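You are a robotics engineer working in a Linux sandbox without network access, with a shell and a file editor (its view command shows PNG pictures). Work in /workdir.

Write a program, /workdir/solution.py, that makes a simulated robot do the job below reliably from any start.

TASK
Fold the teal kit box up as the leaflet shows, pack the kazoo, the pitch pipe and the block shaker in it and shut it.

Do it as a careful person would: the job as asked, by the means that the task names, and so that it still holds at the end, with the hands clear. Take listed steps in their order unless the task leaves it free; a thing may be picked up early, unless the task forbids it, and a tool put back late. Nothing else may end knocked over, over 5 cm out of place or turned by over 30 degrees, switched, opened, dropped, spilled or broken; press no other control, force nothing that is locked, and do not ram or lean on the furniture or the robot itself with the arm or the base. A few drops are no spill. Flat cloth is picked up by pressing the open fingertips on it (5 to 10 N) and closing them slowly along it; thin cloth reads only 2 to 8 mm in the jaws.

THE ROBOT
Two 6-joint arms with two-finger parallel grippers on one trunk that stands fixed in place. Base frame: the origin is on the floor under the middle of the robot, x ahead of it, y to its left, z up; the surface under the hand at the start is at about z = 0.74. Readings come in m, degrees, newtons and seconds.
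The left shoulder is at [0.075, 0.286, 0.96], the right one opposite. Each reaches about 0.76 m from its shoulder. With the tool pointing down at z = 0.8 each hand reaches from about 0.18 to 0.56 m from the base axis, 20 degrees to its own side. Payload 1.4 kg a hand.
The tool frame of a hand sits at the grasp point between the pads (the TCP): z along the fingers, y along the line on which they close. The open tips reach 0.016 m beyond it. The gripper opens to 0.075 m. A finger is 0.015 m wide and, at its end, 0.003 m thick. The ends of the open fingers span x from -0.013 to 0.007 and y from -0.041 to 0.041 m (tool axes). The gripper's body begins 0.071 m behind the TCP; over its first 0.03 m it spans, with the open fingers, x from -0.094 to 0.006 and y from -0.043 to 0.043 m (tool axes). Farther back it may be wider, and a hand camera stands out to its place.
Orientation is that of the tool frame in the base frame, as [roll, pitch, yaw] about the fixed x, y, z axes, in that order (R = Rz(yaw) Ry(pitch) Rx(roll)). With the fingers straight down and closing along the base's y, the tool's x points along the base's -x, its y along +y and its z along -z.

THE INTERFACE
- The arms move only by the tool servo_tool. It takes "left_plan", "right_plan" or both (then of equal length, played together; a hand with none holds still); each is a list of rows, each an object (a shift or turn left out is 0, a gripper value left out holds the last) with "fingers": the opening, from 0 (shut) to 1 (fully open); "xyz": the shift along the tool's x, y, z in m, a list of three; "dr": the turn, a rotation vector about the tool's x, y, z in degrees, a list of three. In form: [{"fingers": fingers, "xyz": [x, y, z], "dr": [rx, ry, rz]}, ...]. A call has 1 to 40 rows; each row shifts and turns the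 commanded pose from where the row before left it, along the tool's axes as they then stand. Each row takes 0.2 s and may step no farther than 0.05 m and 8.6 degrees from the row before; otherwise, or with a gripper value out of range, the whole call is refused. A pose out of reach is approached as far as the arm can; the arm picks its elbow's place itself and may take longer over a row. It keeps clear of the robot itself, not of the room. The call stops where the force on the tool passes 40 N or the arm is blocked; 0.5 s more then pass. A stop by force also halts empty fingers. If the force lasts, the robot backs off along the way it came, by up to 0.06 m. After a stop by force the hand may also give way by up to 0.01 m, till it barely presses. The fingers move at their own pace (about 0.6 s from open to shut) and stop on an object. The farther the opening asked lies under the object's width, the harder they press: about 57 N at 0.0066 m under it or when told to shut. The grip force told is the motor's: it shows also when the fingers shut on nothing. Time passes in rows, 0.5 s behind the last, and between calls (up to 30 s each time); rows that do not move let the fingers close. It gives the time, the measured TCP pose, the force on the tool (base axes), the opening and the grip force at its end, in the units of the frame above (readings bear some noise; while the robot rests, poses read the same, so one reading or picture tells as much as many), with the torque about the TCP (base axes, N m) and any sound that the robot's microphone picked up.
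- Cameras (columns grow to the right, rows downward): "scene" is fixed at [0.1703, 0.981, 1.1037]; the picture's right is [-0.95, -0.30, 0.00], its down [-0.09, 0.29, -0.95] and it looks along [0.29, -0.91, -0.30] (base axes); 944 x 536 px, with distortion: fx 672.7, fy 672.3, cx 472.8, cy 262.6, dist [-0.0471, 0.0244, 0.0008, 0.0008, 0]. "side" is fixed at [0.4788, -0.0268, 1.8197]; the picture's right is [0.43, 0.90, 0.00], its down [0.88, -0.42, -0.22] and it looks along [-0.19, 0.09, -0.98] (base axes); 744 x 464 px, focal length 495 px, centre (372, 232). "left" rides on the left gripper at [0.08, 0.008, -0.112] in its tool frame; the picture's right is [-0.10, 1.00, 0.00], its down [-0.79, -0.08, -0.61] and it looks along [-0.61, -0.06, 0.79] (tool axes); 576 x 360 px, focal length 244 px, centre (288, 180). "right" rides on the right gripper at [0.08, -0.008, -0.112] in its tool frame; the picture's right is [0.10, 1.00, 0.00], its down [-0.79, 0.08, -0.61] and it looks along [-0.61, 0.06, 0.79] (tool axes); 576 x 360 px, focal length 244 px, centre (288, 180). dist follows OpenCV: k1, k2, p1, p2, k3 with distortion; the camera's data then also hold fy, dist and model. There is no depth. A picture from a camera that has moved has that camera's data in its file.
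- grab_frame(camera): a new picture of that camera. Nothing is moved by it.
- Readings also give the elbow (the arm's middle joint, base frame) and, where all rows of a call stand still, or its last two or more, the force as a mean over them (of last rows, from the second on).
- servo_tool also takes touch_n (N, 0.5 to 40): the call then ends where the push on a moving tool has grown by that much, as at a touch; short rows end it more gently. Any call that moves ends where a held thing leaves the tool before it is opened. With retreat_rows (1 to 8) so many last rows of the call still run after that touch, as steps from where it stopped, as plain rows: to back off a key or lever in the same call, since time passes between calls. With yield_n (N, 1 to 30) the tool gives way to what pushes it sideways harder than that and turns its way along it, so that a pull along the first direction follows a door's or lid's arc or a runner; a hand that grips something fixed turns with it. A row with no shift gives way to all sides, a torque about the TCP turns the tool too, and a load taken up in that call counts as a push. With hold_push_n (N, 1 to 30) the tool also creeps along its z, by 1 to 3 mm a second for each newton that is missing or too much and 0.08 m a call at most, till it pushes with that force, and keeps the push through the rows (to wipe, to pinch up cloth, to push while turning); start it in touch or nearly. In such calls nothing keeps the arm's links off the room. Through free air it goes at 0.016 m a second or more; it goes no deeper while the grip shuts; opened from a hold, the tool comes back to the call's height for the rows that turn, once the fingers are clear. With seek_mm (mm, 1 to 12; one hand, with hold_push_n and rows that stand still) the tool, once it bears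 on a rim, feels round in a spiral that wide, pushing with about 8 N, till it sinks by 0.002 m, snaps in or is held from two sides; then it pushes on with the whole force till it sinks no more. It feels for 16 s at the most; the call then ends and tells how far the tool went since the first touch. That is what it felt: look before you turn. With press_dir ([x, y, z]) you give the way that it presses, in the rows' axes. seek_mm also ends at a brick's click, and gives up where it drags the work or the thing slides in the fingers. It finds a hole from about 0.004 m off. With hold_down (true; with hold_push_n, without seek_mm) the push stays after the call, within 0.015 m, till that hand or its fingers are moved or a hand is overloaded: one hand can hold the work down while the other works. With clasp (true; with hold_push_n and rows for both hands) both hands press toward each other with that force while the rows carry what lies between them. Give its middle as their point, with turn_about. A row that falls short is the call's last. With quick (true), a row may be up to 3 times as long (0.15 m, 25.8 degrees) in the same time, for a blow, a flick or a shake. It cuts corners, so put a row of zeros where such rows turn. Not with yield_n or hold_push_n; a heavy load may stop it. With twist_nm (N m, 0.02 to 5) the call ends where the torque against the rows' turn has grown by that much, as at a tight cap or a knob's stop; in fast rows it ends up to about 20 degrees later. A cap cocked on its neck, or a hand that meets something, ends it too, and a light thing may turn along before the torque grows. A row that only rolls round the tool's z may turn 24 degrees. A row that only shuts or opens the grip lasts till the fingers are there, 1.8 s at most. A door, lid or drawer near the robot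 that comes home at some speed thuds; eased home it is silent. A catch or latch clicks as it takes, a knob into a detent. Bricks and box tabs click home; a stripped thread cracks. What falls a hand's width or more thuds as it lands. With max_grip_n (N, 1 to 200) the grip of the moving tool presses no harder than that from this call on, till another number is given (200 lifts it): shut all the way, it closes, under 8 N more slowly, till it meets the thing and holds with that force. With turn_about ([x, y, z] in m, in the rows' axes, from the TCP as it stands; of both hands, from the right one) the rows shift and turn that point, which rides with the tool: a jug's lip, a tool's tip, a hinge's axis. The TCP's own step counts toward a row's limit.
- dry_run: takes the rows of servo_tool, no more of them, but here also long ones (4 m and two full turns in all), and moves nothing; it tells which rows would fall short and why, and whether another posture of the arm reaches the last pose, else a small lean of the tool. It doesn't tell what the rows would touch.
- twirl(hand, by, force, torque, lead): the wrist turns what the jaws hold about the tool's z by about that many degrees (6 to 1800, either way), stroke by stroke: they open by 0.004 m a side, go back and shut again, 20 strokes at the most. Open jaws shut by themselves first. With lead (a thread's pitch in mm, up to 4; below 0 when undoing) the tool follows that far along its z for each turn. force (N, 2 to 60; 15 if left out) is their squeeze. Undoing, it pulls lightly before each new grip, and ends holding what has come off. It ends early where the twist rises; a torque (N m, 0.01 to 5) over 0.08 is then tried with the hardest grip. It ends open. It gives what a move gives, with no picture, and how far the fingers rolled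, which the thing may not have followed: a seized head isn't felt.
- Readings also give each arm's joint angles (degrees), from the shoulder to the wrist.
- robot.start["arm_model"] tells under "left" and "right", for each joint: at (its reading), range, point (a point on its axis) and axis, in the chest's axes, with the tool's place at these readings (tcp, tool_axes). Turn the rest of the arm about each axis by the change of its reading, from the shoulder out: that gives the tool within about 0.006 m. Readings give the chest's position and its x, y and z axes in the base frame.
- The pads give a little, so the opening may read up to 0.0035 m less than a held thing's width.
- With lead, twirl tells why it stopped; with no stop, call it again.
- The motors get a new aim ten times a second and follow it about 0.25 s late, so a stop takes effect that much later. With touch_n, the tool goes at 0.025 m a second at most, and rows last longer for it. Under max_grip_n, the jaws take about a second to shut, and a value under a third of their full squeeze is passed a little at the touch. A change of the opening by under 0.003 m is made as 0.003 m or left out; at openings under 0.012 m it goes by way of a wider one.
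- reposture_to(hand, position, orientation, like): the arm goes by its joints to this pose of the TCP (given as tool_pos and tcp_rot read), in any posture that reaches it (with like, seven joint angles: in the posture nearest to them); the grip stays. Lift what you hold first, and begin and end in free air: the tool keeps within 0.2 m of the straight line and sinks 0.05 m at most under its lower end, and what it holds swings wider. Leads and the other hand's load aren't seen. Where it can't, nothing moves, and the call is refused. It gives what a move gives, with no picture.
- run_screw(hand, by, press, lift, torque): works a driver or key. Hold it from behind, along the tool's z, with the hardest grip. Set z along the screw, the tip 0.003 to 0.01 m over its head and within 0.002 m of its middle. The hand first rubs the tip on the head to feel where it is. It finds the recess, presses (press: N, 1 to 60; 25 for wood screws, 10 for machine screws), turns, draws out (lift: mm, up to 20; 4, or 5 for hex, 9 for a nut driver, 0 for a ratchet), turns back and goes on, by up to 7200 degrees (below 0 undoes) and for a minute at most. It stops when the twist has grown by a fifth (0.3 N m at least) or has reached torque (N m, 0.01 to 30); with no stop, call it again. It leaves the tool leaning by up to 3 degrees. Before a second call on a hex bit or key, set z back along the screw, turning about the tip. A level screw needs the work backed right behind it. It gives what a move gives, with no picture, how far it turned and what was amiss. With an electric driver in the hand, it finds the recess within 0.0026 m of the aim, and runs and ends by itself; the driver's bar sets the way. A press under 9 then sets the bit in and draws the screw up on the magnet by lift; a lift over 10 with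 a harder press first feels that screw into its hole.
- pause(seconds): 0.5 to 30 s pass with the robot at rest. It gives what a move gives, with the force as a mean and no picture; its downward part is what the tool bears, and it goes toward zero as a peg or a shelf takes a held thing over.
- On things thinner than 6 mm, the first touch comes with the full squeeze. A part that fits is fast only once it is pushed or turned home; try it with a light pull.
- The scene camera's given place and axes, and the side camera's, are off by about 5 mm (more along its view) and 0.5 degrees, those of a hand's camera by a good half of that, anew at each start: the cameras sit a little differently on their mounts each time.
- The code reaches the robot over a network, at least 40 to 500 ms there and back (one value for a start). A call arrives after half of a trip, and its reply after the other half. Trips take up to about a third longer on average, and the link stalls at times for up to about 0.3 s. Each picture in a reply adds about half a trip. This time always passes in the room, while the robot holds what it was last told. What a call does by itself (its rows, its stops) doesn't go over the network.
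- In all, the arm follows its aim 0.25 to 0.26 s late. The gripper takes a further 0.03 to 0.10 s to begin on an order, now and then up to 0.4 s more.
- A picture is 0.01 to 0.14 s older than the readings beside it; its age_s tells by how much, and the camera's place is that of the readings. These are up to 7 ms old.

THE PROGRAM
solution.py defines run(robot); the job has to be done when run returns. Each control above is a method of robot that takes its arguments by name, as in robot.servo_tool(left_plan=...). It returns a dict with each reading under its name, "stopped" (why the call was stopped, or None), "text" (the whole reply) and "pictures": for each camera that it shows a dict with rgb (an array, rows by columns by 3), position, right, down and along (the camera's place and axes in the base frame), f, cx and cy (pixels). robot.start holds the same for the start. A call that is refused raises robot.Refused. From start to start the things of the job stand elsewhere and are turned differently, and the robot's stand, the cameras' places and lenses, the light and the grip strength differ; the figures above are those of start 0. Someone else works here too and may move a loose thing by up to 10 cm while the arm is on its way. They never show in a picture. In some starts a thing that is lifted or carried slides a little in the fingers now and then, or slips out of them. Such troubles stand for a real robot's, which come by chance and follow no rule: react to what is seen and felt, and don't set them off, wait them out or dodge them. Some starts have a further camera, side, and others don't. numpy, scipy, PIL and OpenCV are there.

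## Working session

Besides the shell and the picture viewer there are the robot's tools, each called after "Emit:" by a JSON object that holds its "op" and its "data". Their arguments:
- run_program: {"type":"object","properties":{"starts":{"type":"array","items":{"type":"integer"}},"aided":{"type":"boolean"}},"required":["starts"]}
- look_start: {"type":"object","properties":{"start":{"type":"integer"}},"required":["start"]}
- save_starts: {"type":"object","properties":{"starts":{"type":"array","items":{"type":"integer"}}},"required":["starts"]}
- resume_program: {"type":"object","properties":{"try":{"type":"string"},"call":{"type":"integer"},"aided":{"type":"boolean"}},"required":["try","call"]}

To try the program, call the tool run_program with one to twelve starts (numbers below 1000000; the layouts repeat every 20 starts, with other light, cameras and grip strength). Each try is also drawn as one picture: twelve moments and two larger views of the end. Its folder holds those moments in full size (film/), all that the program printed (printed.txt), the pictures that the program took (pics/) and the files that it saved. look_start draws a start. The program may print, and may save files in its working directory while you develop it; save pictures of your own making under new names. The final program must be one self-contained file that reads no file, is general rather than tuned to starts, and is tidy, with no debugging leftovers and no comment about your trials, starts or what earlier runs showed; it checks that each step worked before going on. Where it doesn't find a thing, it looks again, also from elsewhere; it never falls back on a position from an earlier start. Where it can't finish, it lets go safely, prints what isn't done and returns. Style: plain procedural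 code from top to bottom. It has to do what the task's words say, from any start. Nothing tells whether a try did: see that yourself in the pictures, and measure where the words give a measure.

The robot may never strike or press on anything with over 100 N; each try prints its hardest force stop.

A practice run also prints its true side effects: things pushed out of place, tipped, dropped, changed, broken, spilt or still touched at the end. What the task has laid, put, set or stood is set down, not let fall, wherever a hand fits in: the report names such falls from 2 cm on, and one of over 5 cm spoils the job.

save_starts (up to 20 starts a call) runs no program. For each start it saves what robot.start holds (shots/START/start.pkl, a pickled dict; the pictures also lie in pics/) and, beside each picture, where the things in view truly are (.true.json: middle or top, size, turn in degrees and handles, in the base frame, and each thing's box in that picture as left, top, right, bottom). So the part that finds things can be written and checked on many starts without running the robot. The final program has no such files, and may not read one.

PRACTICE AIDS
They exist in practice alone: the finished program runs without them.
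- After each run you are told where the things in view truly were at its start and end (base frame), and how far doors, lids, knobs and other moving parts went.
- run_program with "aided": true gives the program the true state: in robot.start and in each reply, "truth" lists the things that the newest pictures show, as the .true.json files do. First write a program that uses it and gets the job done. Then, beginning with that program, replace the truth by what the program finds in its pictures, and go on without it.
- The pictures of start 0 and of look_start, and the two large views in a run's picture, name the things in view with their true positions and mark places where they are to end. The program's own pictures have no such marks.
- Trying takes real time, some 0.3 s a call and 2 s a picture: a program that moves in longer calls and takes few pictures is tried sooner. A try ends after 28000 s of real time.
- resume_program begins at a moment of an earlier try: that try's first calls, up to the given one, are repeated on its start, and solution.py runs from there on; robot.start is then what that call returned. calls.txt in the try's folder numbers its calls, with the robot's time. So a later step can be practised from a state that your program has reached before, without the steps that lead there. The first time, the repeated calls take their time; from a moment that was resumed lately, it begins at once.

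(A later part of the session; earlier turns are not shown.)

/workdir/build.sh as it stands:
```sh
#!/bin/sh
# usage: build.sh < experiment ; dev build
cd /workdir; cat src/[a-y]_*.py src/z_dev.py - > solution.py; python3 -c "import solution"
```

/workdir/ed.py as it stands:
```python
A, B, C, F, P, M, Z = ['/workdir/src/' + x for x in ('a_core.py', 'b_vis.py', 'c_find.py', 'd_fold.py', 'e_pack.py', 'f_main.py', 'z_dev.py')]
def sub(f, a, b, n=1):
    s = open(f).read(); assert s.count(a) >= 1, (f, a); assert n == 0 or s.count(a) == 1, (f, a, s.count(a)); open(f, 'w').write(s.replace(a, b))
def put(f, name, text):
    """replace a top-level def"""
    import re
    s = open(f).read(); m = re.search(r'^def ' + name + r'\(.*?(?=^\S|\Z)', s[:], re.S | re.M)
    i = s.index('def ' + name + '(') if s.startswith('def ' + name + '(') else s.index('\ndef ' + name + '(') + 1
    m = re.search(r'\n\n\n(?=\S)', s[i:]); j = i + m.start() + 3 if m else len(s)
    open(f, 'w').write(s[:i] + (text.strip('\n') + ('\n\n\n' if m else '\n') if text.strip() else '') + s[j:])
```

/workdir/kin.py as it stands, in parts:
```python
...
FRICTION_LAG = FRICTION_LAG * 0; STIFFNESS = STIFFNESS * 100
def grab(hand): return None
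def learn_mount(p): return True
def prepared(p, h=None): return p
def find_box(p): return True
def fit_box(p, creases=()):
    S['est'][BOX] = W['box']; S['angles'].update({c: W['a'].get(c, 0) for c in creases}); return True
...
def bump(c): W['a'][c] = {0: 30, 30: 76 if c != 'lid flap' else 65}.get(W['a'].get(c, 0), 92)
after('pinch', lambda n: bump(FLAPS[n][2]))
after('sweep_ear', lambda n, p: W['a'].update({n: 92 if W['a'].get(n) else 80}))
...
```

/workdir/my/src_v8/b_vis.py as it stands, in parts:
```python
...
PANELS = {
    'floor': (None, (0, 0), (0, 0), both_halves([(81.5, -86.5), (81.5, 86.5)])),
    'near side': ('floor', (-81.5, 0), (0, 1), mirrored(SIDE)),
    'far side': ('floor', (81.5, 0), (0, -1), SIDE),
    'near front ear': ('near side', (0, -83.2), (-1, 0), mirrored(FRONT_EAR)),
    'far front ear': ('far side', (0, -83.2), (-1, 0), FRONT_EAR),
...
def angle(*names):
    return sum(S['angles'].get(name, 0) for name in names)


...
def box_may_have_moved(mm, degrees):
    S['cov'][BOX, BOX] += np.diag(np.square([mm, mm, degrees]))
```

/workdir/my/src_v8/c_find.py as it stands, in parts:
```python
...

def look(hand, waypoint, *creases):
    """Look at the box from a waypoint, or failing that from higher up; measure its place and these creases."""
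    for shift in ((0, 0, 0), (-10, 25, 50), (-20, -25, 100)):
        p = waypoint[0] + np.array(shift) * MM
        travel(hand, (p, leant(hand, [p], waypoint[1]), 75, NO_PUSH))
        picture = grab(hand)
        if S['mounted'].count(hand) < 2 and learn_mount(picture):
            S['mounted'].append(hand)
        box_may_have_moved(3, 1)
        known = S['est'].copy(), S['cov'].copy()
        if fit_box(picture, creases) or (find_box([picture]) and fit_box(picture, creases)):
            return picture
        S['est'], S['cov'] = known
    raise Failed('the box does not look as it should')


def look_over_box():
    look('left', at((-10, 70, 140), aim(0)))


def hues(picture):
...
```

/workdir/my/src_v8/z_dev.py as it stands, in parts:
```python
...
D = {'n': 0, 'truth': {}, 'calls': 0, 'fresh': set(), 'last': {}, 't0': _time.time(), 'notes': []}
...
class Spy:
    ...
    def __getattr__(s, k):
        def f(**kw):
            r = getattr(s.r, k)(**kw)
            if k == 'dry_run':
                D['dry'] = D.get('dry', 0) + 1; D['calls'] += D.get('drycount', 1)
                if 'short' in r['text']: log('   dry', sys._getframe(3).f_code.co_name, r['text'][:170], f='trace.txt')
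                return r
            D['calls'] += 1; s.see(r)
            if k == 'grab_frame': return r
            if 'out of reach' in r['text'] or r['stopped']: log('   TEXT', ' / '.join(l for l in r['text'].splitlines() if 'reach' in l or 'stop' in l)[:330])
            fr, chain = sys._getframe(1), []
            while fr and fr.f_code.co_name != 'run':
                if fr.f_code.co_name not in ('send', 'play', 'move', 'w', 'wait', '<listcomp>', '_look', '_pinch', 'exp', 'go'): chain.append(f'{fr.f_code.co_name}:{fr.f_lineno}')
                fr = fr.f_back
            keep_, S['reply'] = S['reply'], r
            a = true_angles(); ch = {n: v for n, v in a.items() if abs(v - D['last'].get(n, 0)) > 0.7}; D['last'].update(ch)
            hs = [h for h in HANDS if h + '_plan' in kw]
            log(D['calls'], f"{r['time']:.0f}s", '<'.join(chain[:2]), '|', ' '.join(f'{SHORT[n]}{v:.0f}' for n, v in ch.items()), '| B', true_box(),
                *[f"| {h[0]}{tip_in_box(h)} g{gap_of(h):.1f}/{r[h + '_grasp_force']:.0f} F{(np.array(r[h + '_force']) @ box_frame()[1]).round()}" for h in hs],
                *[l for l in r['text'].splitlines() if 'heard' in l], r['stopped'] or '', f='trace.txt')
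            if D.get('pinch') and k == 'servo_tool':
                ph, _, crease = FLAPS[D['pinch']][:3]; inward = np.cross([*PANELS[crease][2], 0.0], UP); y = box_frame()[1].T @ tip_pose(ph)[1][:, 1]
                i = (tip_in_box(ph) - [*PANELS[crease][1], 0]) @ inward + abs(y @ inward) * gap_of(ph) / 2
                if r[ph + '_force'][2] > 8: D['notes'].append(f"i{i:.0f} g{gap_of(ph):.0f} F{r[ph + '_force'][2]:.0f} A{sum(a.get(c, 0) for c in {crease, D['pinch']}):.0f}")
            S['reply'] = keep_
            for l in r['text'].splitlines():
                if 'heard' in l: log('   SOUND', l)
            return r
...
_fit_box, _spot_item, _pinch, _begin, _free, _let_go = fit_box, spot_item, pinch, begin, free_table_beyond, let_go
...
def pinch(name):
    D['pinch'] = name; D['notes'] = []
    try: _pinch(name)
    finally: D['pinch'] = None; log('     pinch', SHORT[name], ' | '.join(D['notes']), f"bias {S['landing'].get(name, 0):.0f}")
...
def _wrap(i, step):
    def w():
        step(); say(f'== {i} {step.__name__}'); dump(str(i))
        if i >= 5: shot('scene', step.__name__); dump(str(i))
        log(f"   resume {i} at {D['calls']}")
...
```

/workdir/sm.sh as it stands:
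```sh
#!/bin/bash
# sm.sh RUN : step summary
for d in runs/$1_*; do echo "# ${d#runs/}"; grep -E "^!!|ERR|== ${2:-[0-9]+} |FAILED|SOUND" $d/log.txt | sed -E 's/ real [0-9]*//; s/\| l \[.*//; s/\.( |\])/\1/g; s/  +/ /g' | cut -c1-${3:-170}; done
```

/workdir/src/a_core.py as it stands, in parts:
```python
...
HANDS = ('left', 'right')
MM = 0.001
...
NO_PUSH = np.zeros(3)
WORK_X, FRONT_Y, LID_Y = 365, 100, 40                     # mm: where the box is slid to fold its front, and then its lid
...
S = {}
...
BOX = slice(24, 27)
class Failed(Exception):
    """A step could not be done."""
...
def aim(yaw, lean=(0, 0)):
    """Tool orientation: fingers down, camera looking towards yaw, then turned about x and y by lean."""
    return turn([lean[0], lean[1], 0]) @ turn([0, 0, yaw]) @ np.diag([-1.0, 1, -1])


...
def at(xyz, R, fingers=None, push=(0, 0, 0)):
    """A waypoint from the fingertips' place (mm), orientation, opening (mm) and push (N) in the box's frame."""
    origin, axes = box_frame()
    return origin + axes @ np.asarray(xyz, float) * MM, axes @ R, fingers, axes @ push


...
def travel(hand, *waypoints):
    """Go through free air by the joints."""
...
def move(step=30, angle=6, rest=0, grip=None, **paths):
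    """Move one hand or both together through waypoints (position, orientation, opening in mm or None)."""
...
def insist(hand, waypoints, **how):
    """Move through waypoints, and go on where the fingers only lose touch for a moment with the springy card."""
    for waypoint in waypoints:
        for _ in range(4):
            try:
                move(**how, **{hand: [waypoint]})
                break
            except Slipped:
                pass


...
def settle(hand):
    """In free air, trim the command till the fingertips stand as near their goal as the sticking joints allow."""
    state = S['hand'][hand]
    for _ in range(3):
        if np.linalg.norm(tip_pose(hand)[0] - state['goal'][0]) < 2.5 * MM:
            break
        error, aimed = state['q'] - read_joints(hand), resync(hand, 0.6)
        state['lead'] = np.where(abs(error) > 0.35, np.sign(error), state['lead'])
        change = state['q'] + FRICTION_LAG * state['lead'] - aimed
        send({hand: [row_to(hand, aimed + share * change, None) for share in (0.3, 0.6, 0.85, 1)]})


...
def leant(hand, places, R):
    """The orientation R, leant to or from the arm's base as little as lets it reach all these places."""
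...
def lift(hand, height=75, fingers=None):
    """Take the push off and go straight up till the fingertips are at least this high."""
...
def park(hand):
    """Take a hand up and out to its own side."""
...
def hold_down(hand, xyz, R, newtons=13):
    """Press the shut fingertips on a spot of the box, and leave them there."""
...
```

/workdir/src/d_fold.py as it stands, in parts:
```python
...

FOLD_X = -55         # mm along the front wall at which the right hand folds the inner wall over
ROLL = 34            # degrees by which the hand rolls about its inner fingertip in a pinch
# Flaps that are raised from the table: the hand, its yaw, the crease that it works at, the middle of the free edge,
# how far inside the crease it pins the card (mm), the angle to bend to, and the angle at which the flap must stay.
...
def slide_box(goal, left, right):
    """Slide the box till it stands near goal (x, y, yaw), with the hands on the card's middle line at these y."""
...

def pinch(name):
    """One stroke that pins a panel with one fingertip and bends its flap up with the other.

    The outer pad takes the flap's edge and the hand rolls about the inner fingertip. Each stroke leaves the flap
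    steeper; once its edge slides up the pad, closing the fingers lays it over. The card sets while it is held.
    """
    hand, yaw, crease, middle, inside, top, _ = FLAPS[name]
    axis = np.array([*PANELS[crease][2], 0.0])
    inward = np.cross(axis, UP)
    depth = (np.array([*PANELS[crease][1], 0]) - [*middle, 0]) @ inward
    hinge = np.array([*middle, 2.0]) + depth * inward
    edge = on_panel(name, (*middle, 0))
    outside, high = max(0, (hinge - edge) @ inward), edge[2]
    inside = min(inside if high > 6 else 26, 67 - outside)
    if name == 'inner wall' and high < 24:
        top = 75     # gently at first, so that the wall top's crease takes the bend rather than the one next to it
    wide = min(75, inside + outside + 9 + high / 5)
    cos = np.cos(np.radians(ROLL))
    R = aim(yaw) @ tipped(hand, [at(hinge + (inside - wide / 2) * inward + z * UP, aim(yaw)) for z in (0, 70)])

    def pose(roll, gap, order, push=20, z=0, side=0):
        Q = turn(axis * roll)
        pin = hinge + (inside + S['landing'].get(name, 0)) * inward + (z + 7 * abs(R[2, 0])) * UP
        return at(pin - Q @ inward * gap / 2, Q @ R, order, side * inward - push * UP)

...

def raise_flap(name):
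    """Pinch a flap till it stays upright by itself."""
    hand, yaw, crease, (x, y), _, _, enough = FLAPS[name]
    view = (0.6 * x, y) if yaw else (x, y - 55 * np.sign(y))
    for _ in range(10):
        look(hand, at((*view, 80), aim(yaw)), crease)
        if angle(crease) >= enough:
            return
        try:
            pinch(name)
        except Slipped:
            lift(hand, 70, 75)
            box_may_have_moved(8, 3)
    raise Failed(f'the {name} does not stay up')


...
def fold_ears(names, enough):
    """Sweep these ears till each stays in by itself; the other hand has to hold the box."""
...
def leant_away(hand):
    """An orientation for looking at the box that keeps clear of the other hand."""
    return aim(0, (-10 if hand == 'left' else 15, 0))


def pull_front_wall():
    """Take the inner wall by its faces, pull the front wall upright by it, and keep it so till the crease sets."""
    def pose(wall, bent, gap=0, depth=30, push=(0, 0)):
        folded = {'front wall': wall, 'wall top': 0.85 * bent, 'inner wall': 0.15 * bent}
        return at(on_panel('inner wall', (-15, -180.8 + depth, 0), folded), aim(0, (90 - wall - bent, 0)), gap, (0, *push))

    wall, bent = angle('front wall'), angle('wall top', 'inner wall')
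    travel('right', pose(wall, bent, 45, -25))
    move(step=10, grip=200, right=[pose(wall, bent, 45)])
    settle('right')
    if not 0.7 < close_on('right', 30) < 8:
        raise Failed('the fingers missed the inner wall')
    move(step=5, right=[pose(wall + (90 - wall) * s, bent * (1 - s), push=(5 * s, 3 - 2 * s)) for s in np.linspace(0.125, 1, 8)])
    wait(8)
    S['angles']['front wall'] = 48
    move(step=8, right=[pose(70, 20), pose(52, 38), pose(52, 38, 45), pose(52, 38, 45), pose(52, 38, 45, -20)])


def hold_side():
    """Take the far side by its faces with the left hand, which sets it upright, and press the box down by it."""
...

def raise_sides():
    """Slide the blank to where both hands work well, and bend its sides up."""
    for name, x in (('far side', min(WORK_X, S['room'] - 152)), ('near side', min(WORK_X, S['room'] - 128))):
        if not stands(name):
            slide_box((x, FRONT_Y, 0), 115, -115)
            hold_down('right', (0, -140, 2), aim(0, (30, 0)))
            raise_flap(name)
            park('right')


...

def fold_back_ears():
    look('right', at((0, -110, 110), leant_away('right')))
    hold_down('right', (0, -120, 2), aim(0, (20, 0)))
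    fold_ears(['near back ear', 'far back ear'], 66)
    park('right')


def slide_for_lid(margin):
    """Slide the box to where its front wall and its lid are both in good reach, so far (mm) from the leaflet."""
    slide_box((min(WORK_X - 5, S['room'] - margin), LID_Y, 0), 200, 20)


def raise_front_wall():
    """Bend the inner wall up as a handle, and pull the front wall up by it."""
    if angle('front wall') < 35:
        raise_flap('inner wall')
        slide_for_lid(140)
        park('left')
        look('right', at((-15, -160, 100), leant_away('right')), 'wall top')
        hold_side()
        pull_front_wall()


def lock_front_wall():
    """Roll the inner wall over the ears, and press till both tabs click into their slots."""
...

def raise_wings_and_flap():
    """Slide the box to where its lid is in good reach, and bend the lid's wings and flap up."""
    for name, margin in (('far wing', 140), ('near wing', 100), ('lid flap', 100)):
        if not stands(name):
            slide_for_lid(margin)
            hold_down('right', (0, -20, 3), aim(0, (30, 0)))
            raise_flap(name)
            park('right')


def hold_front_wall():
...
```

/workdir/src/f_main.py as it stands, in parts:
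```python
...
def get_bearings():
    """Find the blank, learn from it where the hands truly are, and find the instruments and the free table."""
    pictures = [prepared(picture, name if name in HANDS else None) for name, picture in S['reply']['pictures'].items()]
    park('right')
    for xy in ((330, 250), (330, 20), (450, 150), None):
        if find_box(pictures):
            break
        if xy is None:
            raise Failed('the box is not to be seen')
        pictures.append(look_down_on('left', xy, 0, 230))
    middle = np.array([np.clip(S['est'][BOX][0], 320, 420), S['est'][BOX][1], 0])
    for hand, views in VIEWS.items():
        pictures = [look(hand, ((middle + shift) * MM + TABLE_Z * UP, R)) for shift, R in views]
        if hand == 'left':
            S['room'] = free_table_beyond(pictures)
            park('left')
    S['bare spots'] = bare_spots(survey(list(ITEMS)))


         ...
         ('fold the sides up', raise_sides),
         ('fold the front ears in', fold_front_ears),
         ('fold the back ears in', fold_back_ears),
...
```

```bash
cd /workdir
python3 - <<'E'
exec(open('/workdir/ed.py').read())
s=open(F).read()
i=s.index('# Flaps that are raised'); j=s.index('# Ears:')
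s=s[:i]+'''# Flaps that the left hand raises from the table: its yaw, and the middle of the flap's free edge.
FLAPS = {'far side': (-90, (126.6, 0)), 'near side': (-90, (-126.6, 0)), 'inner wall': (0, (-5, -180.8)),
         'far wing': (-90, (113.5, 226)), 'near wing': (-90, (-113.5, 226)), 'lid flap': (0, (0, 331.2))}
'''+s[j:]
open(F,'w').write(s)
sub(F, 'def pinch(name):\n    """One stroke that pins a panel with one fingertip and bends its flap up with the other.', 'def pinch(name, inside, top):\n    """One stroke that pins the card with one fingertip, so far inside a crease, and bends the flap towards top degrees.')
sub(F, "    hand, yaw, crease, middle, inside, top, _ = FLAPS[name]\n    axis = np.array([*PANELS[crease][2], 0.0])", "    hand, (yaw, middle) = 'left', FLAPS[name]\n    axis = np.array([*PANELS[name][2], 0.0])")
sub(F, "np.array([*PANELS[crease][1], 0])", "np.array([*PANELS[name][1], 0])")
sub(F, "    if name == 'inner wall' and high < 24:\n        top = 75     # gently at first, so that the wall top's crease takes the bend rather than the one next to it\n", "")
put(F, 'raise_flap', '''
def raise_flap(name, inside, top, enough):
    """Pinch a flap till it stays at this angle by itself."""
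    (yaw, (x, y)), first = FLAPS[name], S['est'][BOX].copy()
    view = (0.6 * x, y) if yaw else (x, y - 55 * np.sign(y))
    for _ in range(10):
        look('left', at((*view, 80), aim(yaw)), name)
        if angle(name) >= enough:
            return
        if (abs(S['est'][BOX] - first) > [25, 40, 9]).any():
            raise Failed('the box has slid from its place')
        try:
            pinch(name, inside, top)
        except Slipped:
            lift('left', 70, 75)
            box_may_have_moved(8, 3)
    raise Failed(f'the {name} does not stay up')
''')
put(F, 'stands', '')
put(F, 'raise_sides', '''
def slide_for_front(margin):
    """Slide the blank to where both hands work well at its front, and at least so far (mm) from the leaflet."""
    slide_box((min(WORK_X, S['room'] - margin), FRONT_Y, 0), 115, -115)


def raise_sides():
    for name, margin in (('far side', 152), ('near side', 128)):
        if angle(name) < 72:
            slide_for_front(margin)
            hold_down('right', (0, -140, 2), aim(0, (30, 0)))
            raise_flap(name, 30, 133, 72)
            park('right')


def crease_inner_wall():
    """Break the inner wall's crease in while the ears are out of the way.

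    At first the fingertip pins the narrow wall top, whose own crease has to stay stiff to carry the wall over the ears.
    """
    slide_for_front(128)
    raise_flap('inner wall', 5, 75, 15)
    raise_flap('inner wall', 24, 78, 27)
''')
put(F, 'fold_back_ears', '''
def fold_back_ears():
    """Fold the back ears in, and set the near side up again, which sweeping its ears has pushed outwards."""
    look('right', at((0, -110, 110), leant_away('right')))
    hold_down('right', (0, -115, 2), aim(0, (20, 0)))
    fold_ears(['near back ear', 'far back ear'], 66)
    places = [at((x, 20, z), aim(0))[0] for x, z in ((-112, 85), (-112, 36), (-88, 36))]
    R = leant('left', places, at((0, 0, 0), aim(-90))[1])
    travel('left', (places[0], R, 0, NO_PUSH))
    move(step=6, left=[(places[k], R, 0, NO_PUSH) for k in (1, 2, 2, 2, 1, 0)])
    park('right')
    look('left', at((0, 40, 110), aim(-90)), 'near side', 'far side')
''')
put(F, 'raise_front_wall', '''
def raise_front_wall():
    """Bend the inner wall up as a handle, and pull the front wall up by it."""
    if angle('front wall') < 35:
        if angle('inner wall') < 62:
            raise_flap('inner wall', 34, 135, 62)
        slide_for_lid(120)
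        park('left')
        look('right', at((-15, -160, 100), leant_away('right')), 'inner wall')
        hold_side()
        pull_front_wall()
''')
sub(F, "'wall top': 0.85 * bent, 'inner wall': 0.15 * bent", "'wall top': 0.15 * bent, 'inner wall': 0.85 * bent")
sub(F, "    S['angles']['front wall'] = 48\n", "    S['angles'].update({'front wall': 48, 'wall top': 15, 'inner wall': 25})\n")
put(F, 'raise_wings_and_flap', '''
def raise_wings_and_flap():
    for name, margin, stroke, enough in (('far wing', 140, (34, 158), 86), ('near wing', 110, (34, 158), 86),
                                         ('lid flap', 110, (30, 115), 52)):
        if angle(name) < enough:
            slide_for_lid(margin)
            hold_down('right', (0, 0, 3), aim(0, (30, 0)))
            raise_flap(name, *stroke, enough)
            park('right')
''')
sub(F, "FOLD_X = -55 ", "FOLD_X = -48 ")
sub(M, "         ('fold the front ears in'", "         ('crease the inner wall', crease_inner_wall),\n         ('fold the front ears in'")
sub(M, "[prepared(picture, name if name in HANDS else None) for name, picture in S['reply']['pictures'].items()]", "[grab(camera) for camera in S['robot'].start['pictures']]")
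sub(M, "for _ in range(3):\n            try:\n                step()", "for _ in range(4):\n            try:\n                step()")
put(B, 'grab', '''
def grab(camera):
    return prepared(S['robot'].grab_frame(camera=camera)['pictures'][camera], camera if camera in HANDS else None)
''')
put(C, 'look', '''
def look(hand, waypoint, *creases):
    """Look at the box from a waypoint, or failing that from places near it; measure its place and these creases."""
    side = 1 if hand == 'left' else -1
    for shift in ((0, 0, 0), (-10, 25, 50), (-20, -25, 100), (-30, 60, 20)):
        p = waypoint[0] + np.array(shift) * [1, side, 1] * MM
        try:
            travel(hand, (p, leant(hand, [p], waypoint[1]), 75, NO_PUSH))
        except Failed:
            continue
        picture = grab(hand)
        if S['mounted'].count(hand) < 2 and learn_mount(picture):
            S['mounted'].append(hand)
        box_may_have_moved(3, 1)
        known = S['est'].copy(), S['cov'].copy()
        if fit_box(picture, creases) or (find_box([picture]) and fit_box(picture, creases)):
            return picture
        S['est'], S['cov'] = known
    raise Failed('the box does not look as it should')
''')
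sub(Z, "ph, _, crease = FLAPS[D['pinch']][:3];", "ph, crease = 'left', D['pinch'];")
sub(Z, "A{sum(a.get(c, 0) for c in {crease, D['pinch']}):.0f}\")", "A{a.get(crease, 0):.0f}\" + (f\"+{a.get('wall top', 0):.0f}\" if crease == 'inner wall' else ''))")
sub(Z, "def pinch(name):", "def pinch(name, *a):")
sub(Z, "try: _pinch(name)", "try: _pinch(name, *a)")
sub(Z, "if i >= 5: shot", "if i >= 7: shot")
sub('/workdir/kin.py', "lambda n: bump(FLAPS[n][2])", "lambda n, *a: bump(n)")
E
sed -i 's/^def grab(hand): return None/def grab(hand): return None/' kin.py; sed -n 60,80p kin.py; echo 'def exp(robot): go(robot)' | ./build.sh; python3 kin.py 40 2>&1 | grep -v "OK$" | cut -c1-300
```

```text
def print(*a): W['ev'].append(' '.join(map(str, a)))
import builtins
for k in map(int, sys.argv[2:] or range(20)):
    T = things(k); b = T['teal kit box']; W.clear()
    W.update(box=np.array([b['centre'][0] * 1000, b['centre'][1] * 1000, b['yaw']]), a={}, ev=[], gap=float(sys.argv[1]),
             items={n: np.array([T[n]['centre'][0] * 1000, T[n]['centre'][1] * 1000, T[n]['yaw'] % 180]) if n in T else np.array([400, -330., 0]) for n in ITEMS})
    r = Kin(k); _b = begin
    def begin(robot, _b=_b): _b(robot); S['est'][BOX] = W['box']
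    try: run(r)
    except Exception: builtins.print(traceback.format_exc()[-700:])
    begin = _b
    builtins.print(k, r.calls, f"{r.r['time']:.0f}s x>{W['minr']:.3f} dry{W.get('dry', 0)}", '; '.join(W['ev']).replace('The box is folded, packed and shut.', 'OK'))
9 433 1464s x>0.246 dry54 slide[365. 100.]; slide[360.  40.]; tip10; aside kazo[ 400. -260.    6.]; Trying to pack the instruments: the right hand cannot reach [0.335, -0.303, 0.805].; Trying to pack the instruments: the right hand cannot reach [0.335, -0.303, 0.805].; Trying to pack the instruments
```

```bash
cd /workdir && sed -i "s/'inner wall': (0, (-5, -180.8))/'inner wall': (0, (-15, -180.8))/" src/d_fold.py && echo 'def exp(robot): go(robot)' | ./build.sh
```

```text
(no output)
```

Emit:
{"op": "run_program", "data": {"starts": [0,3,8,12,16], "aided": true}}

```text
start 0: the program ran to its end; ended at 110 s after 78 calls; force stops 0; side effects: none; picture: runs/086_start0/film.png
truly, at the start (base frame, m): teal kit box middle [0.45, 0.16, 0.741], turned -3.0 degrees; kazoo middle [0.48, -0.272, 0.753], turned -97.0 degrees; teal kit box inside top [0.45, 0.161, 0.743], turned -3.0 degrees; pitch pipe middle [0.27, -0.079, 0.749], turned 146.0 degrees; block shaker middle [0.498, -0.082, 0.755], turned 129.0 degrees; teal kit box left front ear middle [0.341, 0.053, 0.741], turned to -0.0 degrees (shut 90.0, open 0.0); teal kit box left side middle [0.346, 0.164, 0.741], turned to 0.0 degrees (shut 90.0, open 0.0); teal kit box front wall middle [0.445, 0.051, 0.741], turned to -0.0 degrees (shut 90.0, open 0.0); teal kit box wall top middle [0.444, 0.025, 0.741], turned to -0.0 degrees (shut 90.0, open 0.0); teal kit box inner wall middle [0.442, -0.001, 0.741], turned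 to 0.0 degrees (shut 90.0, open 0.0); teal kit box left back ear middle [0.351, 0.273, 0.741], turned to 0.0 degrees (shut 90.0, open 0.0); teal kit box back wall middle [0.455, 0.269, 0.741], turned to -0.0 degrees (shut 90.0, open 0.0); teal kit box right front ear middle [0.549, 0.043, 0.741], turned to -0.0 degrees (shut 90.0, open 0.0); blue patch lead middle [0.315, -0.457, 0.743]; teal kit box right side middle [0.554, 0.155, 0.741], turned to 0.0 degrees (shut 90.0, open 0.0); yellow patch lead middle [0.395, -0.457, 0.743]
truly, at the end (base frame, m): teal kit box middle [0.45, 0.16, 0.741], turned -3.0 degrees; kazoo middle [0.48, -0.272, 0.753], turned -97.0 degrees; teal kit box inside top [0.45, 0.161, 0.743], turned -3.0 degrees; pitch pipe middle [0.394, -0.209, 0.749], turned 116.0 degrees; block shaker middle [0.498, -0.082, 0.755], turned 129.0 degrees; blue patch lead middle [0.315, -0.457, 0.743]; teal kit box left lid wing middle [0.365, 0.38, 0.741], turned to 0.0 degrees (shut 90.0, open 0.0); yellow patch lead middle [0.395, -0.457, 0.743]; blue patch plug middle [0.295, -0.562, 0.747], turned 111.0 degrees; blue patch plug middle [0.335, -0.562, 0.747], turned 12.0 degrees; yellow patch plug middle [0.375, -0.562, 0.747], turned 171.0 degrees; teal kit box left back ear middle [0.351, 0.273, 0.741], turned to 0.0 degrees (shut 90.0, open 0.0); teal kit box lid middle [0.459, 0.373, 0.741], turned to 0.0 degrees (shut 90.0, open 0.0); yellow patch plug middle [0.415, -0.562, 0.747], turned 14.0 degrees; teal kit box lid flap middle [0.464, 0.472, 0.741], turned to 0.0 degrees (shut 90.0, open 0.0); red patch lead middle [0.475, -0.457, 0.743]
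truly, parts that move: teal kit box left front ear turns from 90 (shut) to 0 (open) degrees: -0 at the start, -0 to -0 on the way, -0 at the end; teal kit box left side turns from 90 (shut) to 0 (open) degrees: 0 at the start, 0 to 0 on the way, 0 at the end; teal kit box front wall turns from 90 (shut) to 0 (open) degrees: -0 at the start, -0 to -0 on the way, -0 at the end; teal kit box wall top turns from 90 (shut) to 0 (open) degrees: -0 at the start, -0 to -0 on the way, -0 at the end; teal kit box inner wall turns from 90 (shut) to 0 (open) degrees: 0 at the start, 0 to 0 on the way, 0 at the end; teal kit box left back ear turns from 90 (shut) to 0 (open) degrees: 0 at the start, 0 to 0 on the way, 0 at the end; teal kit box back wall turns from 90 (shut) to 0 (open) degrees: -0 at the start, -0 to -0 on the way, -0 at the end; teal kit box right front ear turns from 90 (shut) to 0 (open) degrees: -0 at the start, -0 to -0 on the way, -0 at the end

start 3: the program ran to its end; ended at 1167 s after 437 calls; force stops 0; side effects: none; picture: runs/086_start3/film.png
truly, at the start (base frame, m): teal kit box middle [0.302, 0.08, 0.741], turned 4.0 degrees; kazoo middle [0.207, -0.195, 0.753], turned -138.0 degrees; teal kit box inside top [0.302, 0.082, 0.743], turned 4.0 degrees; pitch pipe middle [0.566, -0.137, 0.749], turned -70.0 degrees; block shaker middle [0.337, -0.183, 0.755], turned -142.0 degrees; teal kit box left side middle [0.199, 0.072, 0.741], turned to 0.0 degrees (shut 90.0, open 0.0); teal kit box inner wall middle [0.315, -0.08, 0.741], turned to 0.0 degrees (shut 90.0, open 0.0); teal kit box front wall middle [0.311, -0.029, 0.741], turned to -0.0 degrees (shut 90.0, open 0.0); teal kit box left front ear middle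 [0.207, -0.039, 0.741], turned to -0.0 degrees (shut 90.0, open 0.0); teal kit box wall top middle [0.313, -0.055, 0.741], turned to -0.0 degrees (shut 90.0, open 0.0); teal kit box back wall middle [0.294, 0.189, 0.741], turned to -0.0 degrees (shut 90.0, open 0.0); teal kit box left back ear middle [0.191, 0.181, 0.741], turned to 0.0 degrees (shut 90.0, open 0.0); teal kit box right side middle [0.406, 0.088, 0.741], turned to 0.0 degrees (shut 90.0, open 0.0); teal kit box right front ear middle [0.415, -0.023, 0.741], turned to -0.0 degrees (shut 90.0, open 0.0); teal kit box right back ear middle [0.398, 0.196, 0.741], turned to 0.0 degrees (shut 90.0, open 0.0); teal kit box lid middle [0.286, 0.293, 0.741], turned to 0.0 degrees (shut 90.0, open 0.0)
truly, at the end (base frame, m): teal kit box middle [0.315, 0.099, 0.742], turned -7.0 degrees; kazoo middle [0.207, -0.195, 0.753], turned -138.0 degrees; teal kit box inside top [0.315, 0.1, 0.743], turned -7.0 degrees; pitch pipe middle [0.566, -0.137, 0.749], turned -70.0 degrees; block shaker middle [0.337, -0.183, 0.755], turned -142.0 degrees; teal kit box back wall middle [0.328, 0.207, 0.742], turned to -0.0 degrees (shut 90.0, open 0.0); teal kit box left back ear middle [0.243, 0.217, 0.763], turned to -0.0 degrees (shut 90.0, open 0.0); teal kit box right back ear middle [0.413, 0.196, 0.764], turned to -0.3 degrees (shut 90.0, open 0.0); teal kit box lid middle [0.341, 0.31, 0.742], turned to 0.0 degrees (shut 90.0, open 0.0); teal kit box left side middle [0.229, 0.109, 0.764], turned to 78.2 degrees (shut 90.0, open 0.0); teal kit box right side middle [0.4, 0.088, 0.764], turned to 79.3 degrees (shut 90.0, open 0.0); teal kit box left lid wing middle [0.247, 0.325, 0.742], turned to 0.1 degrees (shut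 90.0, open 0.0); teal kit box right lid wing middle [0.435, 0.302, 0.742], turned to 0.1 degrees (shut 90.0, open 0.0); teal kit box lid flap middle [0.352, 0.409, 0.742], turned to -0.0 degrees (shut 90.0, open 0.0); leaflet middle [0.58, 0.169, 0.873], turned -92.0 degrees; teal kit box front wall middle [0.302, -0.01, 0.742], turned to 0.0 degrees (shut 90.0, open 0.0)
truly, parts that move: teal kit box left side turns from 90 (shut) to 0 (open) degrees: 0 at the start, 0 to 131.9 on the way, 78.2 at the end; teal kit box inner wall turns from 90 (shut) to 0 (open) degrees: 0 at the start, 0 to 18.4 on the way, 6.4 at the end; teal kit box front wall turns from 90 (shut) to 0 (open) degrees: -0 at the start, -0.5 to 0.1 on the way, 0 at the end; teal kit box left front ear turns from 90 (shut) to 0 (open) degrees: -0 at the start, -3.6 to 0.9 on the way, -1.4 at the end; teal kit box wall top turns from 90 (shut) to 0 (open) degrees: -0 at the start, -0.3 to 65.1 on the way, 30.6 at the end; teal kit box back wall turns from 90 (shut) to 0 (open) degrees: -0 at the start, -0 to 1.5 on the way, -0 at the end; teal kit box left back ear turns from 90 (shut) to 0 (open) degrees: 0 at the start, 0 to 0 on the way, -0 at the end; teal kit box right side turns from 90 (shut) to 0 (open) degrees: 0 at the start, 0 to 133.5 on the way, 79.3 at the end

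start 8: the program ran to its end; ended at 1729 s after 503 calls; force stops 0; side effects: none; picture: runs/086_start8/film.png
truly, at the start (base frame, m): teal kit box middle [0.433, 0.174, 0.741], turned -3.0 degrees; kazoo middle [0.333, -0.059, 0.753], turned 142.0 degrees; teal kit box inside top [0.433, 0.176, 0.743], turned -3.0 degrees; pitch pipe middle [0.452, -0.118, 0.749], turned -1.0 degrees; block shaker middle [0.588, -0.124, 0.755], turned -3.0 degrees; teal kit box left side middle [0.329, 0.18, 0.741], turned to 0.0 degrees (shut 90.0, open 0.0); teal kit box left back ear middle [0.335, 0.288, 0.741], turned to 0.0 degrees (shut 90.0, open 0.0); teal kit box back wall middle [0.439, 0.284, 0.741], turned to -0.0 degrees (shut 90.0, open 0.0); teal kit box inner wall middle [0.425, 0.014, 0.741], turned to 0.0 degrees (shut 90.0, open 0.0); teal kit box left front ear middle [0.323, 0.068, 0.741], turned to -0.0 degrees (shut 90.0, open 0.0); teal kit box wall top middle [0.426, 0.039, 0.741], turned to -0.0 degrees (shut 90.0, open 0.0); teal kit box left lid wing middle [0.35, 0.395, 0.741], turned to 0.0 degrees (shut 90.0, open 0.0); teal kit box front wall middle [0.427, 0.065, 0.741], turned to -0.0 degrees (shut 90.0, open 0.0); teal kit box lid middle [0.444, 0.387, 0.741], turned to 0.0 degrees (shut 90.0, open 0.0); teal kit box right side middle [0.537, 0.169, 0.741], turned to 0.0 degrees (shut 90.0, open 0.0); teal kit box right back ear middle [0.543, 0.277, 0.741], turned to 0.0 degrees (shut 90.0, open 0.0)
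truly, at the end (base frame, m): teal kit box middle [0.476, 0.162, 0.742], turned 46.0 degrees; kazoo middle [0.405, -0.263, 0.753], turned -172.0 degrees; teal kit box inside top [0.474, 0.163, 0.743], turned 46.0 degrees; pitch pipe middle [0.338, -0.19, 0.749], turned -16.0 degrees; block shaker middle [0.588, -0.124, 0.755], turned -3.0 degrees; teal kit box lid flap middle [0.251, 0.38, 0.742], turned to -0.0 degrees (shut 90.0, open 0.0); blue patch lead middle [0.366, -0.457, 0.743]; teal kit box right lid wing middle [0.386, 0.381, 0.742], turned to 0.1 degrees (shut 90.0, open 0.0); teal kit box lid middle [0.323, 0.311, 0.742], turned to 0.0 degrees (shut 90.0, open 0.0); blue patch plug middle [0.345, -0.562, 0.747], turned 111.0 degrees; yellow patch lead middle [0.445, -0.456, 0.743]; blue patch plug middle [0.385, -0.562, 0.747], turned 12.0 degrees; teal kit box right back ear middle [0.463, 0.305, 0.761], turned to -0.0 degrees (shut 90.0, open 0.0); yellow patch plug middle [0.425, -0.562, 0.747], turned 171.0 degrees; teal kit box left lid wing middle [0.255, 0.245, 0.742], turned to 0.1 degrees (shut 90.0, open 0.0); teal kit box back wall middle [0.397, 0.238, 0.742], turned to -0.0 degrees (shut 90.0, open 0.0)
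truly, parts that move: teal kit box left side turns from 90 (shut) to 0 (open) degrees: 0 at the start, 0 to 132.4 on the way, 63.4 at the end; teal kit box left back ear turns from 90 (shut) to 0 (open) degrees: 0 at the start, -0.3 to 0 on the way, -0.3 at the end; teal kit box back wall turns from 90 (shut) to 0 (open) degrees: -0 at the start, -0.1 to 0.7 on the way, -0 at the end; teal kit box inner wall turns from 90 (shut) to 0 (open) degrees: 0 at the start, -0.3 to 18 on the way, 6.3 at the end; teal kit box left front ear turns from 90 (shut) to 0 (open) degrees: -0 at the start, -2.1 to 1.1 on the way, 0.9 at the end; teal kit box wall top turns from 90 (shut) to 0 (open) degrees: -0 at the start, -0.2 to 54.4 on the way, 25.8 at the end; teal kit box left lid wing turns from 90 (shut) to 0 (open) degrees: 0 at the start, 0 to 0.1 on the way, 0.1 at the end; teal kit box front wall turns from 90 (shut) to 0 (open) degrees: -0 at the start, -0 to 0.1 on the way, -0 at the end

start 12: the program ran to its end; ended at 2532 s after 900 calls; force stops 0; side effects: none; picture: runs/086_start12/film.png
truly, at the start (base frame, m): teal kit box middle [0.36, 0.215, 0.741], turned 21.0 degrees; kazoo middle [0.305, -0.216, 0.753], turned 131.0 degrees; teal kit box inside top [0.36, 0.216, 0.743], turned 21.0 degrees; pitch pipe middle [0.376, -0.081, 0.749], turned 48.0 degrees; block shaker middle [0.485, -0.054, 0.755], turned -6.0 degrees; teal kit box left side middle [0.263, 0.177, 0.741], turned to 0.0 degrees (shut 90.0, open 0.0); teal kit box left front ear middle [0.304, 0.073, 0.741], turned to -0.0 degrees (shut 90.0, open 0.0); teal kit box front wall middle [0.4, 0.113, 0.741], turned to -0.0 degrees (shut 90.0, open 0.0); teal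 kit box wall top middle [0.41, 0.089, 0.741], turned to -0.0 degrees (shut 90.0, open 0.0); teal kit box inner wall middle [0.419, 0.065, 0.741], turned to 0.0 degrees (shut 90.0, open 0.0); teal kit box left back ear middle [0.224, 0.278, 0.741], turned to 0.0 degrees (shut 90.0, open 0.0); teal kit box back wall middle [0.321, 0.316, 0.741], turned to -0.0 degrees (shut 90.0, open 0.0); yellow patch lead middle [0.395, -0.407, 0.743]; blue patch lead middle [0.315, -0.407, 0.743]; teal kit box right side middle [0.458, 0.252, 0.741], turned to 0.0 degrees (shut 90.0, open 0.0); teal kit box right front ear middle [0.498, 0.148, 0.741], turned to -0.0 degrees (shut 90.0, open 0.0)
truly, at the end (base frame, m): teal kit box middle [0.366, 0.033, 0.741], turned 0.0 degrees; kazoo middle [0.305, -0.216, 0.753], turned 131.0 degrees; teal kit box inside top [0.366, 0.035, 0.743], turned 0.0 degrees; pitch pipe middle [0.397, -0.261, 0.749], turned 19.0 degrees; block shaker middle [0.477, -0.191, 0.755], turned 6.0 degrees; blue patch lead middle [0.315, -0.407, 0.743]; blue patch plug middle [0.295, -0.512, 0.747], turned 111.0 degrees; blue patch plug middle [0.335, -0.512, 0.747], turned 12.0 degrees; teal kit box lid flap middle [0.366, 0.346, 0.742], turned to 0.1 degrees (shut 90.0, open 0.0); yellow patch lead middle [0.395, -0.407, 0.743]; yellow patch plug middle [0.375, -0.512, 0.747], turned 171.0 degrees; teal kit box left lid wing middle [0.29, 0.249, 0.759], turned to 93.6 degrees (shut 90.0, open 0.0); yellow patch plug middle [0.415, -0.512, 0.747], turned 14.0 degrees; teal kit box lid middle [0.366, 0.246, 0.741], turned to -0.0 degrees (shut 90.0, open 0.0); red patch plug middle [0.455, -0.512, 0.747], turned 128.0 degrees; red patch lead middle [0.475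, -0.407, 0.743]
truly, parts that move: teal kit box left side turns from 90 (shut) to 0 (open) degrees: 0 at the start, 0 to 133.3 on the way, 88.7 at the end; teal kit box left front ear turns from 90 (shut) to 0 (open) degrees: -0 at the start, -1.3 to 154.4 on the way, 89.6 at the end; teal kit box front wall turns from 90 (shut) to 0 (open) degrees: -0 at the start, -1.1 to 90.9 on the way, 89.4 at the end; teal kit box wall top turns from 90 (shut) to 0 (open) degrees: -0 at the start, -0.2 to 81.7 on the way, 81.1 at the end; teal kit box inner wall turns from 90 (shut) to 0 (open) degrees: 0 at the start, -3.7 to 123.7 on the way, 97.9 at the end; teal kit box left back ear turns from 90 (shut) to 0 (open) degrees: 0 at the start, -0.4 to 142.4 on the way, 84.4 at the end; teal kit box back wall turns from 90 (shut) to 0 (open) degrees: -0 at the start, -0.1 to 0.7 on the way, 0 at the end; teal kit box right side turns from 90 (shut) to 0 (open) degrees: 0 at the start, 0 to 122.9 on the way, 90.1 at the end

start 16: the program ran to its end; ended at 860 s after 386 calls; force stops 0; side effects: none; picture: runs/086_start16/film.png
truly, at the start (base frame, m): teal kit box middle [0.302, 0.129, 0.741], turned 3.0 degrees; kazoo middle [0.296, -0.254, 0.753], turned 32.0 degrees; teal kit box inside top [0.302, 0.131, 0.743], turned 3.0 degrees; pitch pipe middle [0.2, -0.14, 0.749], turned -154.0 degrees; block shaker middle [0.425, -0.207, 0.755], turned 19.0 degrees; teal kit box front wall middle [0.308, 0.02, 0.741], turned to -0.0 degrees (shut 90.0, open 0.0); teal kit box wall top middle [0.309, -0.006, 0.741], turned to -0.0 degrees (shut 90.0, open 0.0); teal kit box left front ear middle [0.204, 0.012, 0.741], turned to -0.0 degrees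 (shut 90.0, open 0.0); teal kit box inner wall middle [0.311, -0.031, 0.741], turned to 0.0 degrees (shut 90.0, open 0.0); teal kit box left side middle [0.198, 0.123, 0.741], turned to 0.0 degrees (shut 90.0, open 0.0); teal kit box right front ear middle [0.412, 0.023, 0.741], turned to -0.0 degrees (shut 90.0, open 0.0); teal kit box right side middle [0.406, 0.135, 0.741], turned to 0.0 degrees (shut 90.0, open 0.0); teal kit box back wall middle [0.296, 0.238, 0.741], turned to -0.0 degrees (shut 90.0, open 0.0); teal kit box left back ear middle [0.192, 0.232, 0.741], turned to 0.0 degrees (shut 90.0, open 0.0); teal kit box right back ear middle [0.4, 0.243, 0.741], turned to 0.0 degrees (shut 90.0, open 0.0); leaflet middle [0.566, 0.144, 0.873], turned -85.0 degrees
truly, at the end (base frame, m): teal kit box middle [0.317, 0.102, 0.742], turned -7.0 degrees; kazoo middle [0.296, -0.254, 0.753], turned 32.0 degrees; teal kit box inside top [0.317, 0.104, 0.743], turned -7.0 degrees; pitch pipe middle [0.2, -0.14, 0.749], turned -154.0 degrees; block shaker middle [0.425, -0.207, 0.755], turned 19.0 degrees; teal kit box lid flap middle [0.353, 0.413, 0.741], turned to -0.0 degrees (shut 90.0, open 0.0); yellow patch lead middle [0.295, -0.507, 0.743]; teal kit box left lid wing middle [0.248, 0.328, 0.742], turned to 0.0 degrees (shut 90.0, open 0.0); red patch lead middle [0.375, -0.507, 0.743]; teal kit box lid middle [0.342, 0.314, 0.741], turned to 0.0 degrees (shut 90.0, open 0.0); blue patch lead middle [0.215, -0.507, 0.743]; yellow patch lead middle [0.455, -0.507, 0.743]; teal kit box left back ear middle [0.245, 0.22, 0.764], turned to 0.2 degrees (shut 90.0, open 0.0); yellow patch plug middle [0.315, -0.612, 0.747], turned 14.0 degrees; yellow patch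 plug middle [0.275, -0.612, 0.747], turned 171.0 degrees; teal kit box right lid wing middle [0.436, 0.306, 0.742], turned to 0.0 degrees (shut 90.0, open 0.0)
truly, parts that move: teal kit box front wall turns from 90 (shut) to 0 (open) degrees: -0 at the start, -0.6 to 0.3 on the way, 0 at the end; teal kit box wall top turns from 90 (shut) to 0 (open) degrees: -0 at the start, -0.2 to 33.4 on the way, 14.3 at the end; teal kit box left front ear turns from 90 (shut) to 0 (open) degrees: -0 at the start, -1.4 to 0.5 on the way, -0.2 at the end; teal kit box inner wall turns from 90 (shut) to 0 (open) degrees: 0 at the start, 0 to 31.1 on the way, 14.3 at the end; teal kit box left side turns from 90 (shut) to 0 (open) degrees: 0 at the start, 0 to 134.1 on the way, 79.7 at the end; teal kit box right front ear turns from 90 (shut) to 0 (open) degrees: -0 at the start, -1.1 to 1 on the way, 0.6 at the end; teal kit box right side turns from 90 (shut) to 0 (open) degrees: 0 at the start, 0 to 133 on the way, 79 at the end; teal kit box back wall turns from 90 (shut) to 0 (open) degrees: -0 at the start, -0 to 1.4 on the way, -0 at the end
```

```bash
cd /workdir; ./sm.sh 086 '(3|[6-9]|1[0-9])' 150
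```

```text
# 086_start0
!! Trying to make room for the folding: there is no room to set the block shaker aside.
[42 80s] FAILED | | box [450 160 -3] 
!! Trying to make room for the folding: there is no room to set the block shaker aside.
[51 90s] FAILED | | box [450 160 -3] 
!! Trying to make room for the folding: there is no room to set the block shaker aside.
[60 97s] FAILED | | box [450 160 -3] 
!! Trying to make room for the folding: there is no room to set the block shaker aside.
[69 104s] FAILED | | box [450 160 -3] 
!! Not done: make room for the folding; fold the sides up; crease the inner wall; fold the front ears in; fold the back ears in; fold the front wall u
# 086_start12
[262 658s] == 3 crease_inner_wall | nS79 WT6 IW28 fS72 | box [373 103 0]
!! Trying to fold the front ears in: an ear does not stay in.
[327 897s] FAILED | nS79 nFE1 WT5 IW27 fS58 fFE-2 | box [401 107 13] 
!! Trying to fold the front ears in: an ear does not stay in.
[394 1157s] FAILED | nS79 nFE1 WT5 IW27 fS58 fFE-1 | box [423 117 23] 
[573 1740s] == 6 raise_front_wall | nS79 nFE92 FW52 WT6 IW24 nBE84 fS90 fFE92 fBE86 | box [370 36 1]
 SOUND heard: click, click
[604 1804s] == 7 lock_front_wall | nS89 nFE90 FW89 WT81 IW98 nBE84 fS90 fFE90 fBE86 | box [370 36 1]
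!! Trying to fold the lid's wings and flap up: the box does not look as it should.
[801 2314s] FAILED | nS89 nFE90 FW89 WT81 IW98 nBE84 fS90 fFE90 fBE86 fW93 nW94 | box [372 38 2] 
!! Trying to fold the lid's wings and flap up: the box does not look as it should.
[826 2368s] FAILED | nS89 nFE90 FW89 WT81 IW98 nBE84 fS90 fFE90 fBE86 fW93 nW94 | box [372 39 2] 
!! Trying to fold the lid's wings and flap up: the box does not look as it should.
[867 2457s] FAILED | nS89 nFE90 FW89 WT81 IW98 nBE84 fS90 fFE90 fBE86 fW93 nW94 | box [366 33 0] 
!! Trying to fold the lid's wings and flap up: the box does not look as it should.
[892 2512s] FAILED | nS89 nFE90 FW89 WT81 IW98 nBE84 fS90 fFE90 fBE86 fW93 nW94 | box [366 33 0] 
!! Not done: fold the lid's wings and flap up; square the back ears; fold the back wall up; pack the instruments; shut the lid.
# 086_start16
[211 493s] == 3 crease_inner_wall | WT16 IW14 nS80 fS79 | box [342 102 1]
!! Trying to fold the front ears in: the right hand cannot reach [0.206, -0.015, 0.804].
[279 655s] FAILED | WT14 IW14 nS80 fS79 | box [325 99 -4] 
!! Trying to fold the front ears in: the right hand cannot reach [0.19, -0.006, 0.804].
[332 758s] FAILED | WT14 IW14 nS80 fFE1 fS79 | box [317 102 -7] 
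!! Trying to fold the front ears in: a move was cut short (out of reach).
[354 802s] FAILED | WT14 IW14 nS80 fFE1 fS79 | box [317 102 -7] 
!! Trying to fold the front ears in: a move was cut short (out of reach).
[377 842s] FAILED | WT14 IW14 nS80 fFE1 fS79 | box [317 102 -7] 
!! Not done: fold the front ears in; fold the back ears in; fold the front wall up; lock the inner wall; fold the lid's wings and flap up; square the 
# 086_start3
[211 527s] == 3 crease_inner_wall | nS78 IW7 WT36 fS79 | box [348 104 1]
!! Trying to fold the front ears in: an ear does not stay in.
[276 756s] FAILED | nS78 IW6 WT31 fS79 | box [340 100 0] 
!! Trying to fold the front ears in: the right hand cannot reach [0.217, -0.013, 0.803].
[324 858s] FAILED | nS78 IW6 WT31 fS79 fFE1 | box [327 102 -4] 
!! Trying to fold the front ears in: an ear does not stay in.
[408 1117s] FAILED | nS78 IW6 nFE-1 WT31 fS79 | box [315 99 -7] 
!! The left hand is not clear: the left hand cannot reach [0.3, 0.42, 0.99].
!! Trying to fold the front ears in: a move was cut short (out of reach).
[429 1153s] FAILED | nS78 IW6 nFE-1 WT31 fS79 | box [315 99 -7] 
!! The left hand is not clear: the left hand cannot reach [0.3, 0.42, 0.99].
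!! Not done: fold the front ears in; fold the back ears in; fold the front wall up; lock the inner wall; fold the lid's wings and flap up; square the 
# 086_start8
[264 770s] == 3 crease_inner_wall | nS79 IW6 WT29 fS72 | box [383 116 -2]
!! Trying to fold the front ears in: an ear does not stay in.
[327 1018s] FAILED | nS79 IW6 WT26 fS58 fFE-1 | box [417 120 14] 
!! Trying to fold the front ears in: an ear does not stay in.
[392 1294s] FAILED | nS79 IW6 WT26 fS58 fFE-1 | box [445 136 28] 
!! Trying to fold the front ears in: an ear does not stay in.
[458 1574s] FAILED | nS79 IW6 nFE1 WT26 fS58 fFE-2 | box [468 154 40] 
!! Trying to fold the front ears in: the box does not look as it should.
[495 1703s] FAILED | nS63 IW6 nFE1 WT26 fS58 fFE-1 | box [476 162 46] 
!! Not done: fold the front ears in; fold the back ears in; fold the front wall up; lock the inner wall; fold the lid's wings and flap up; square the 
```

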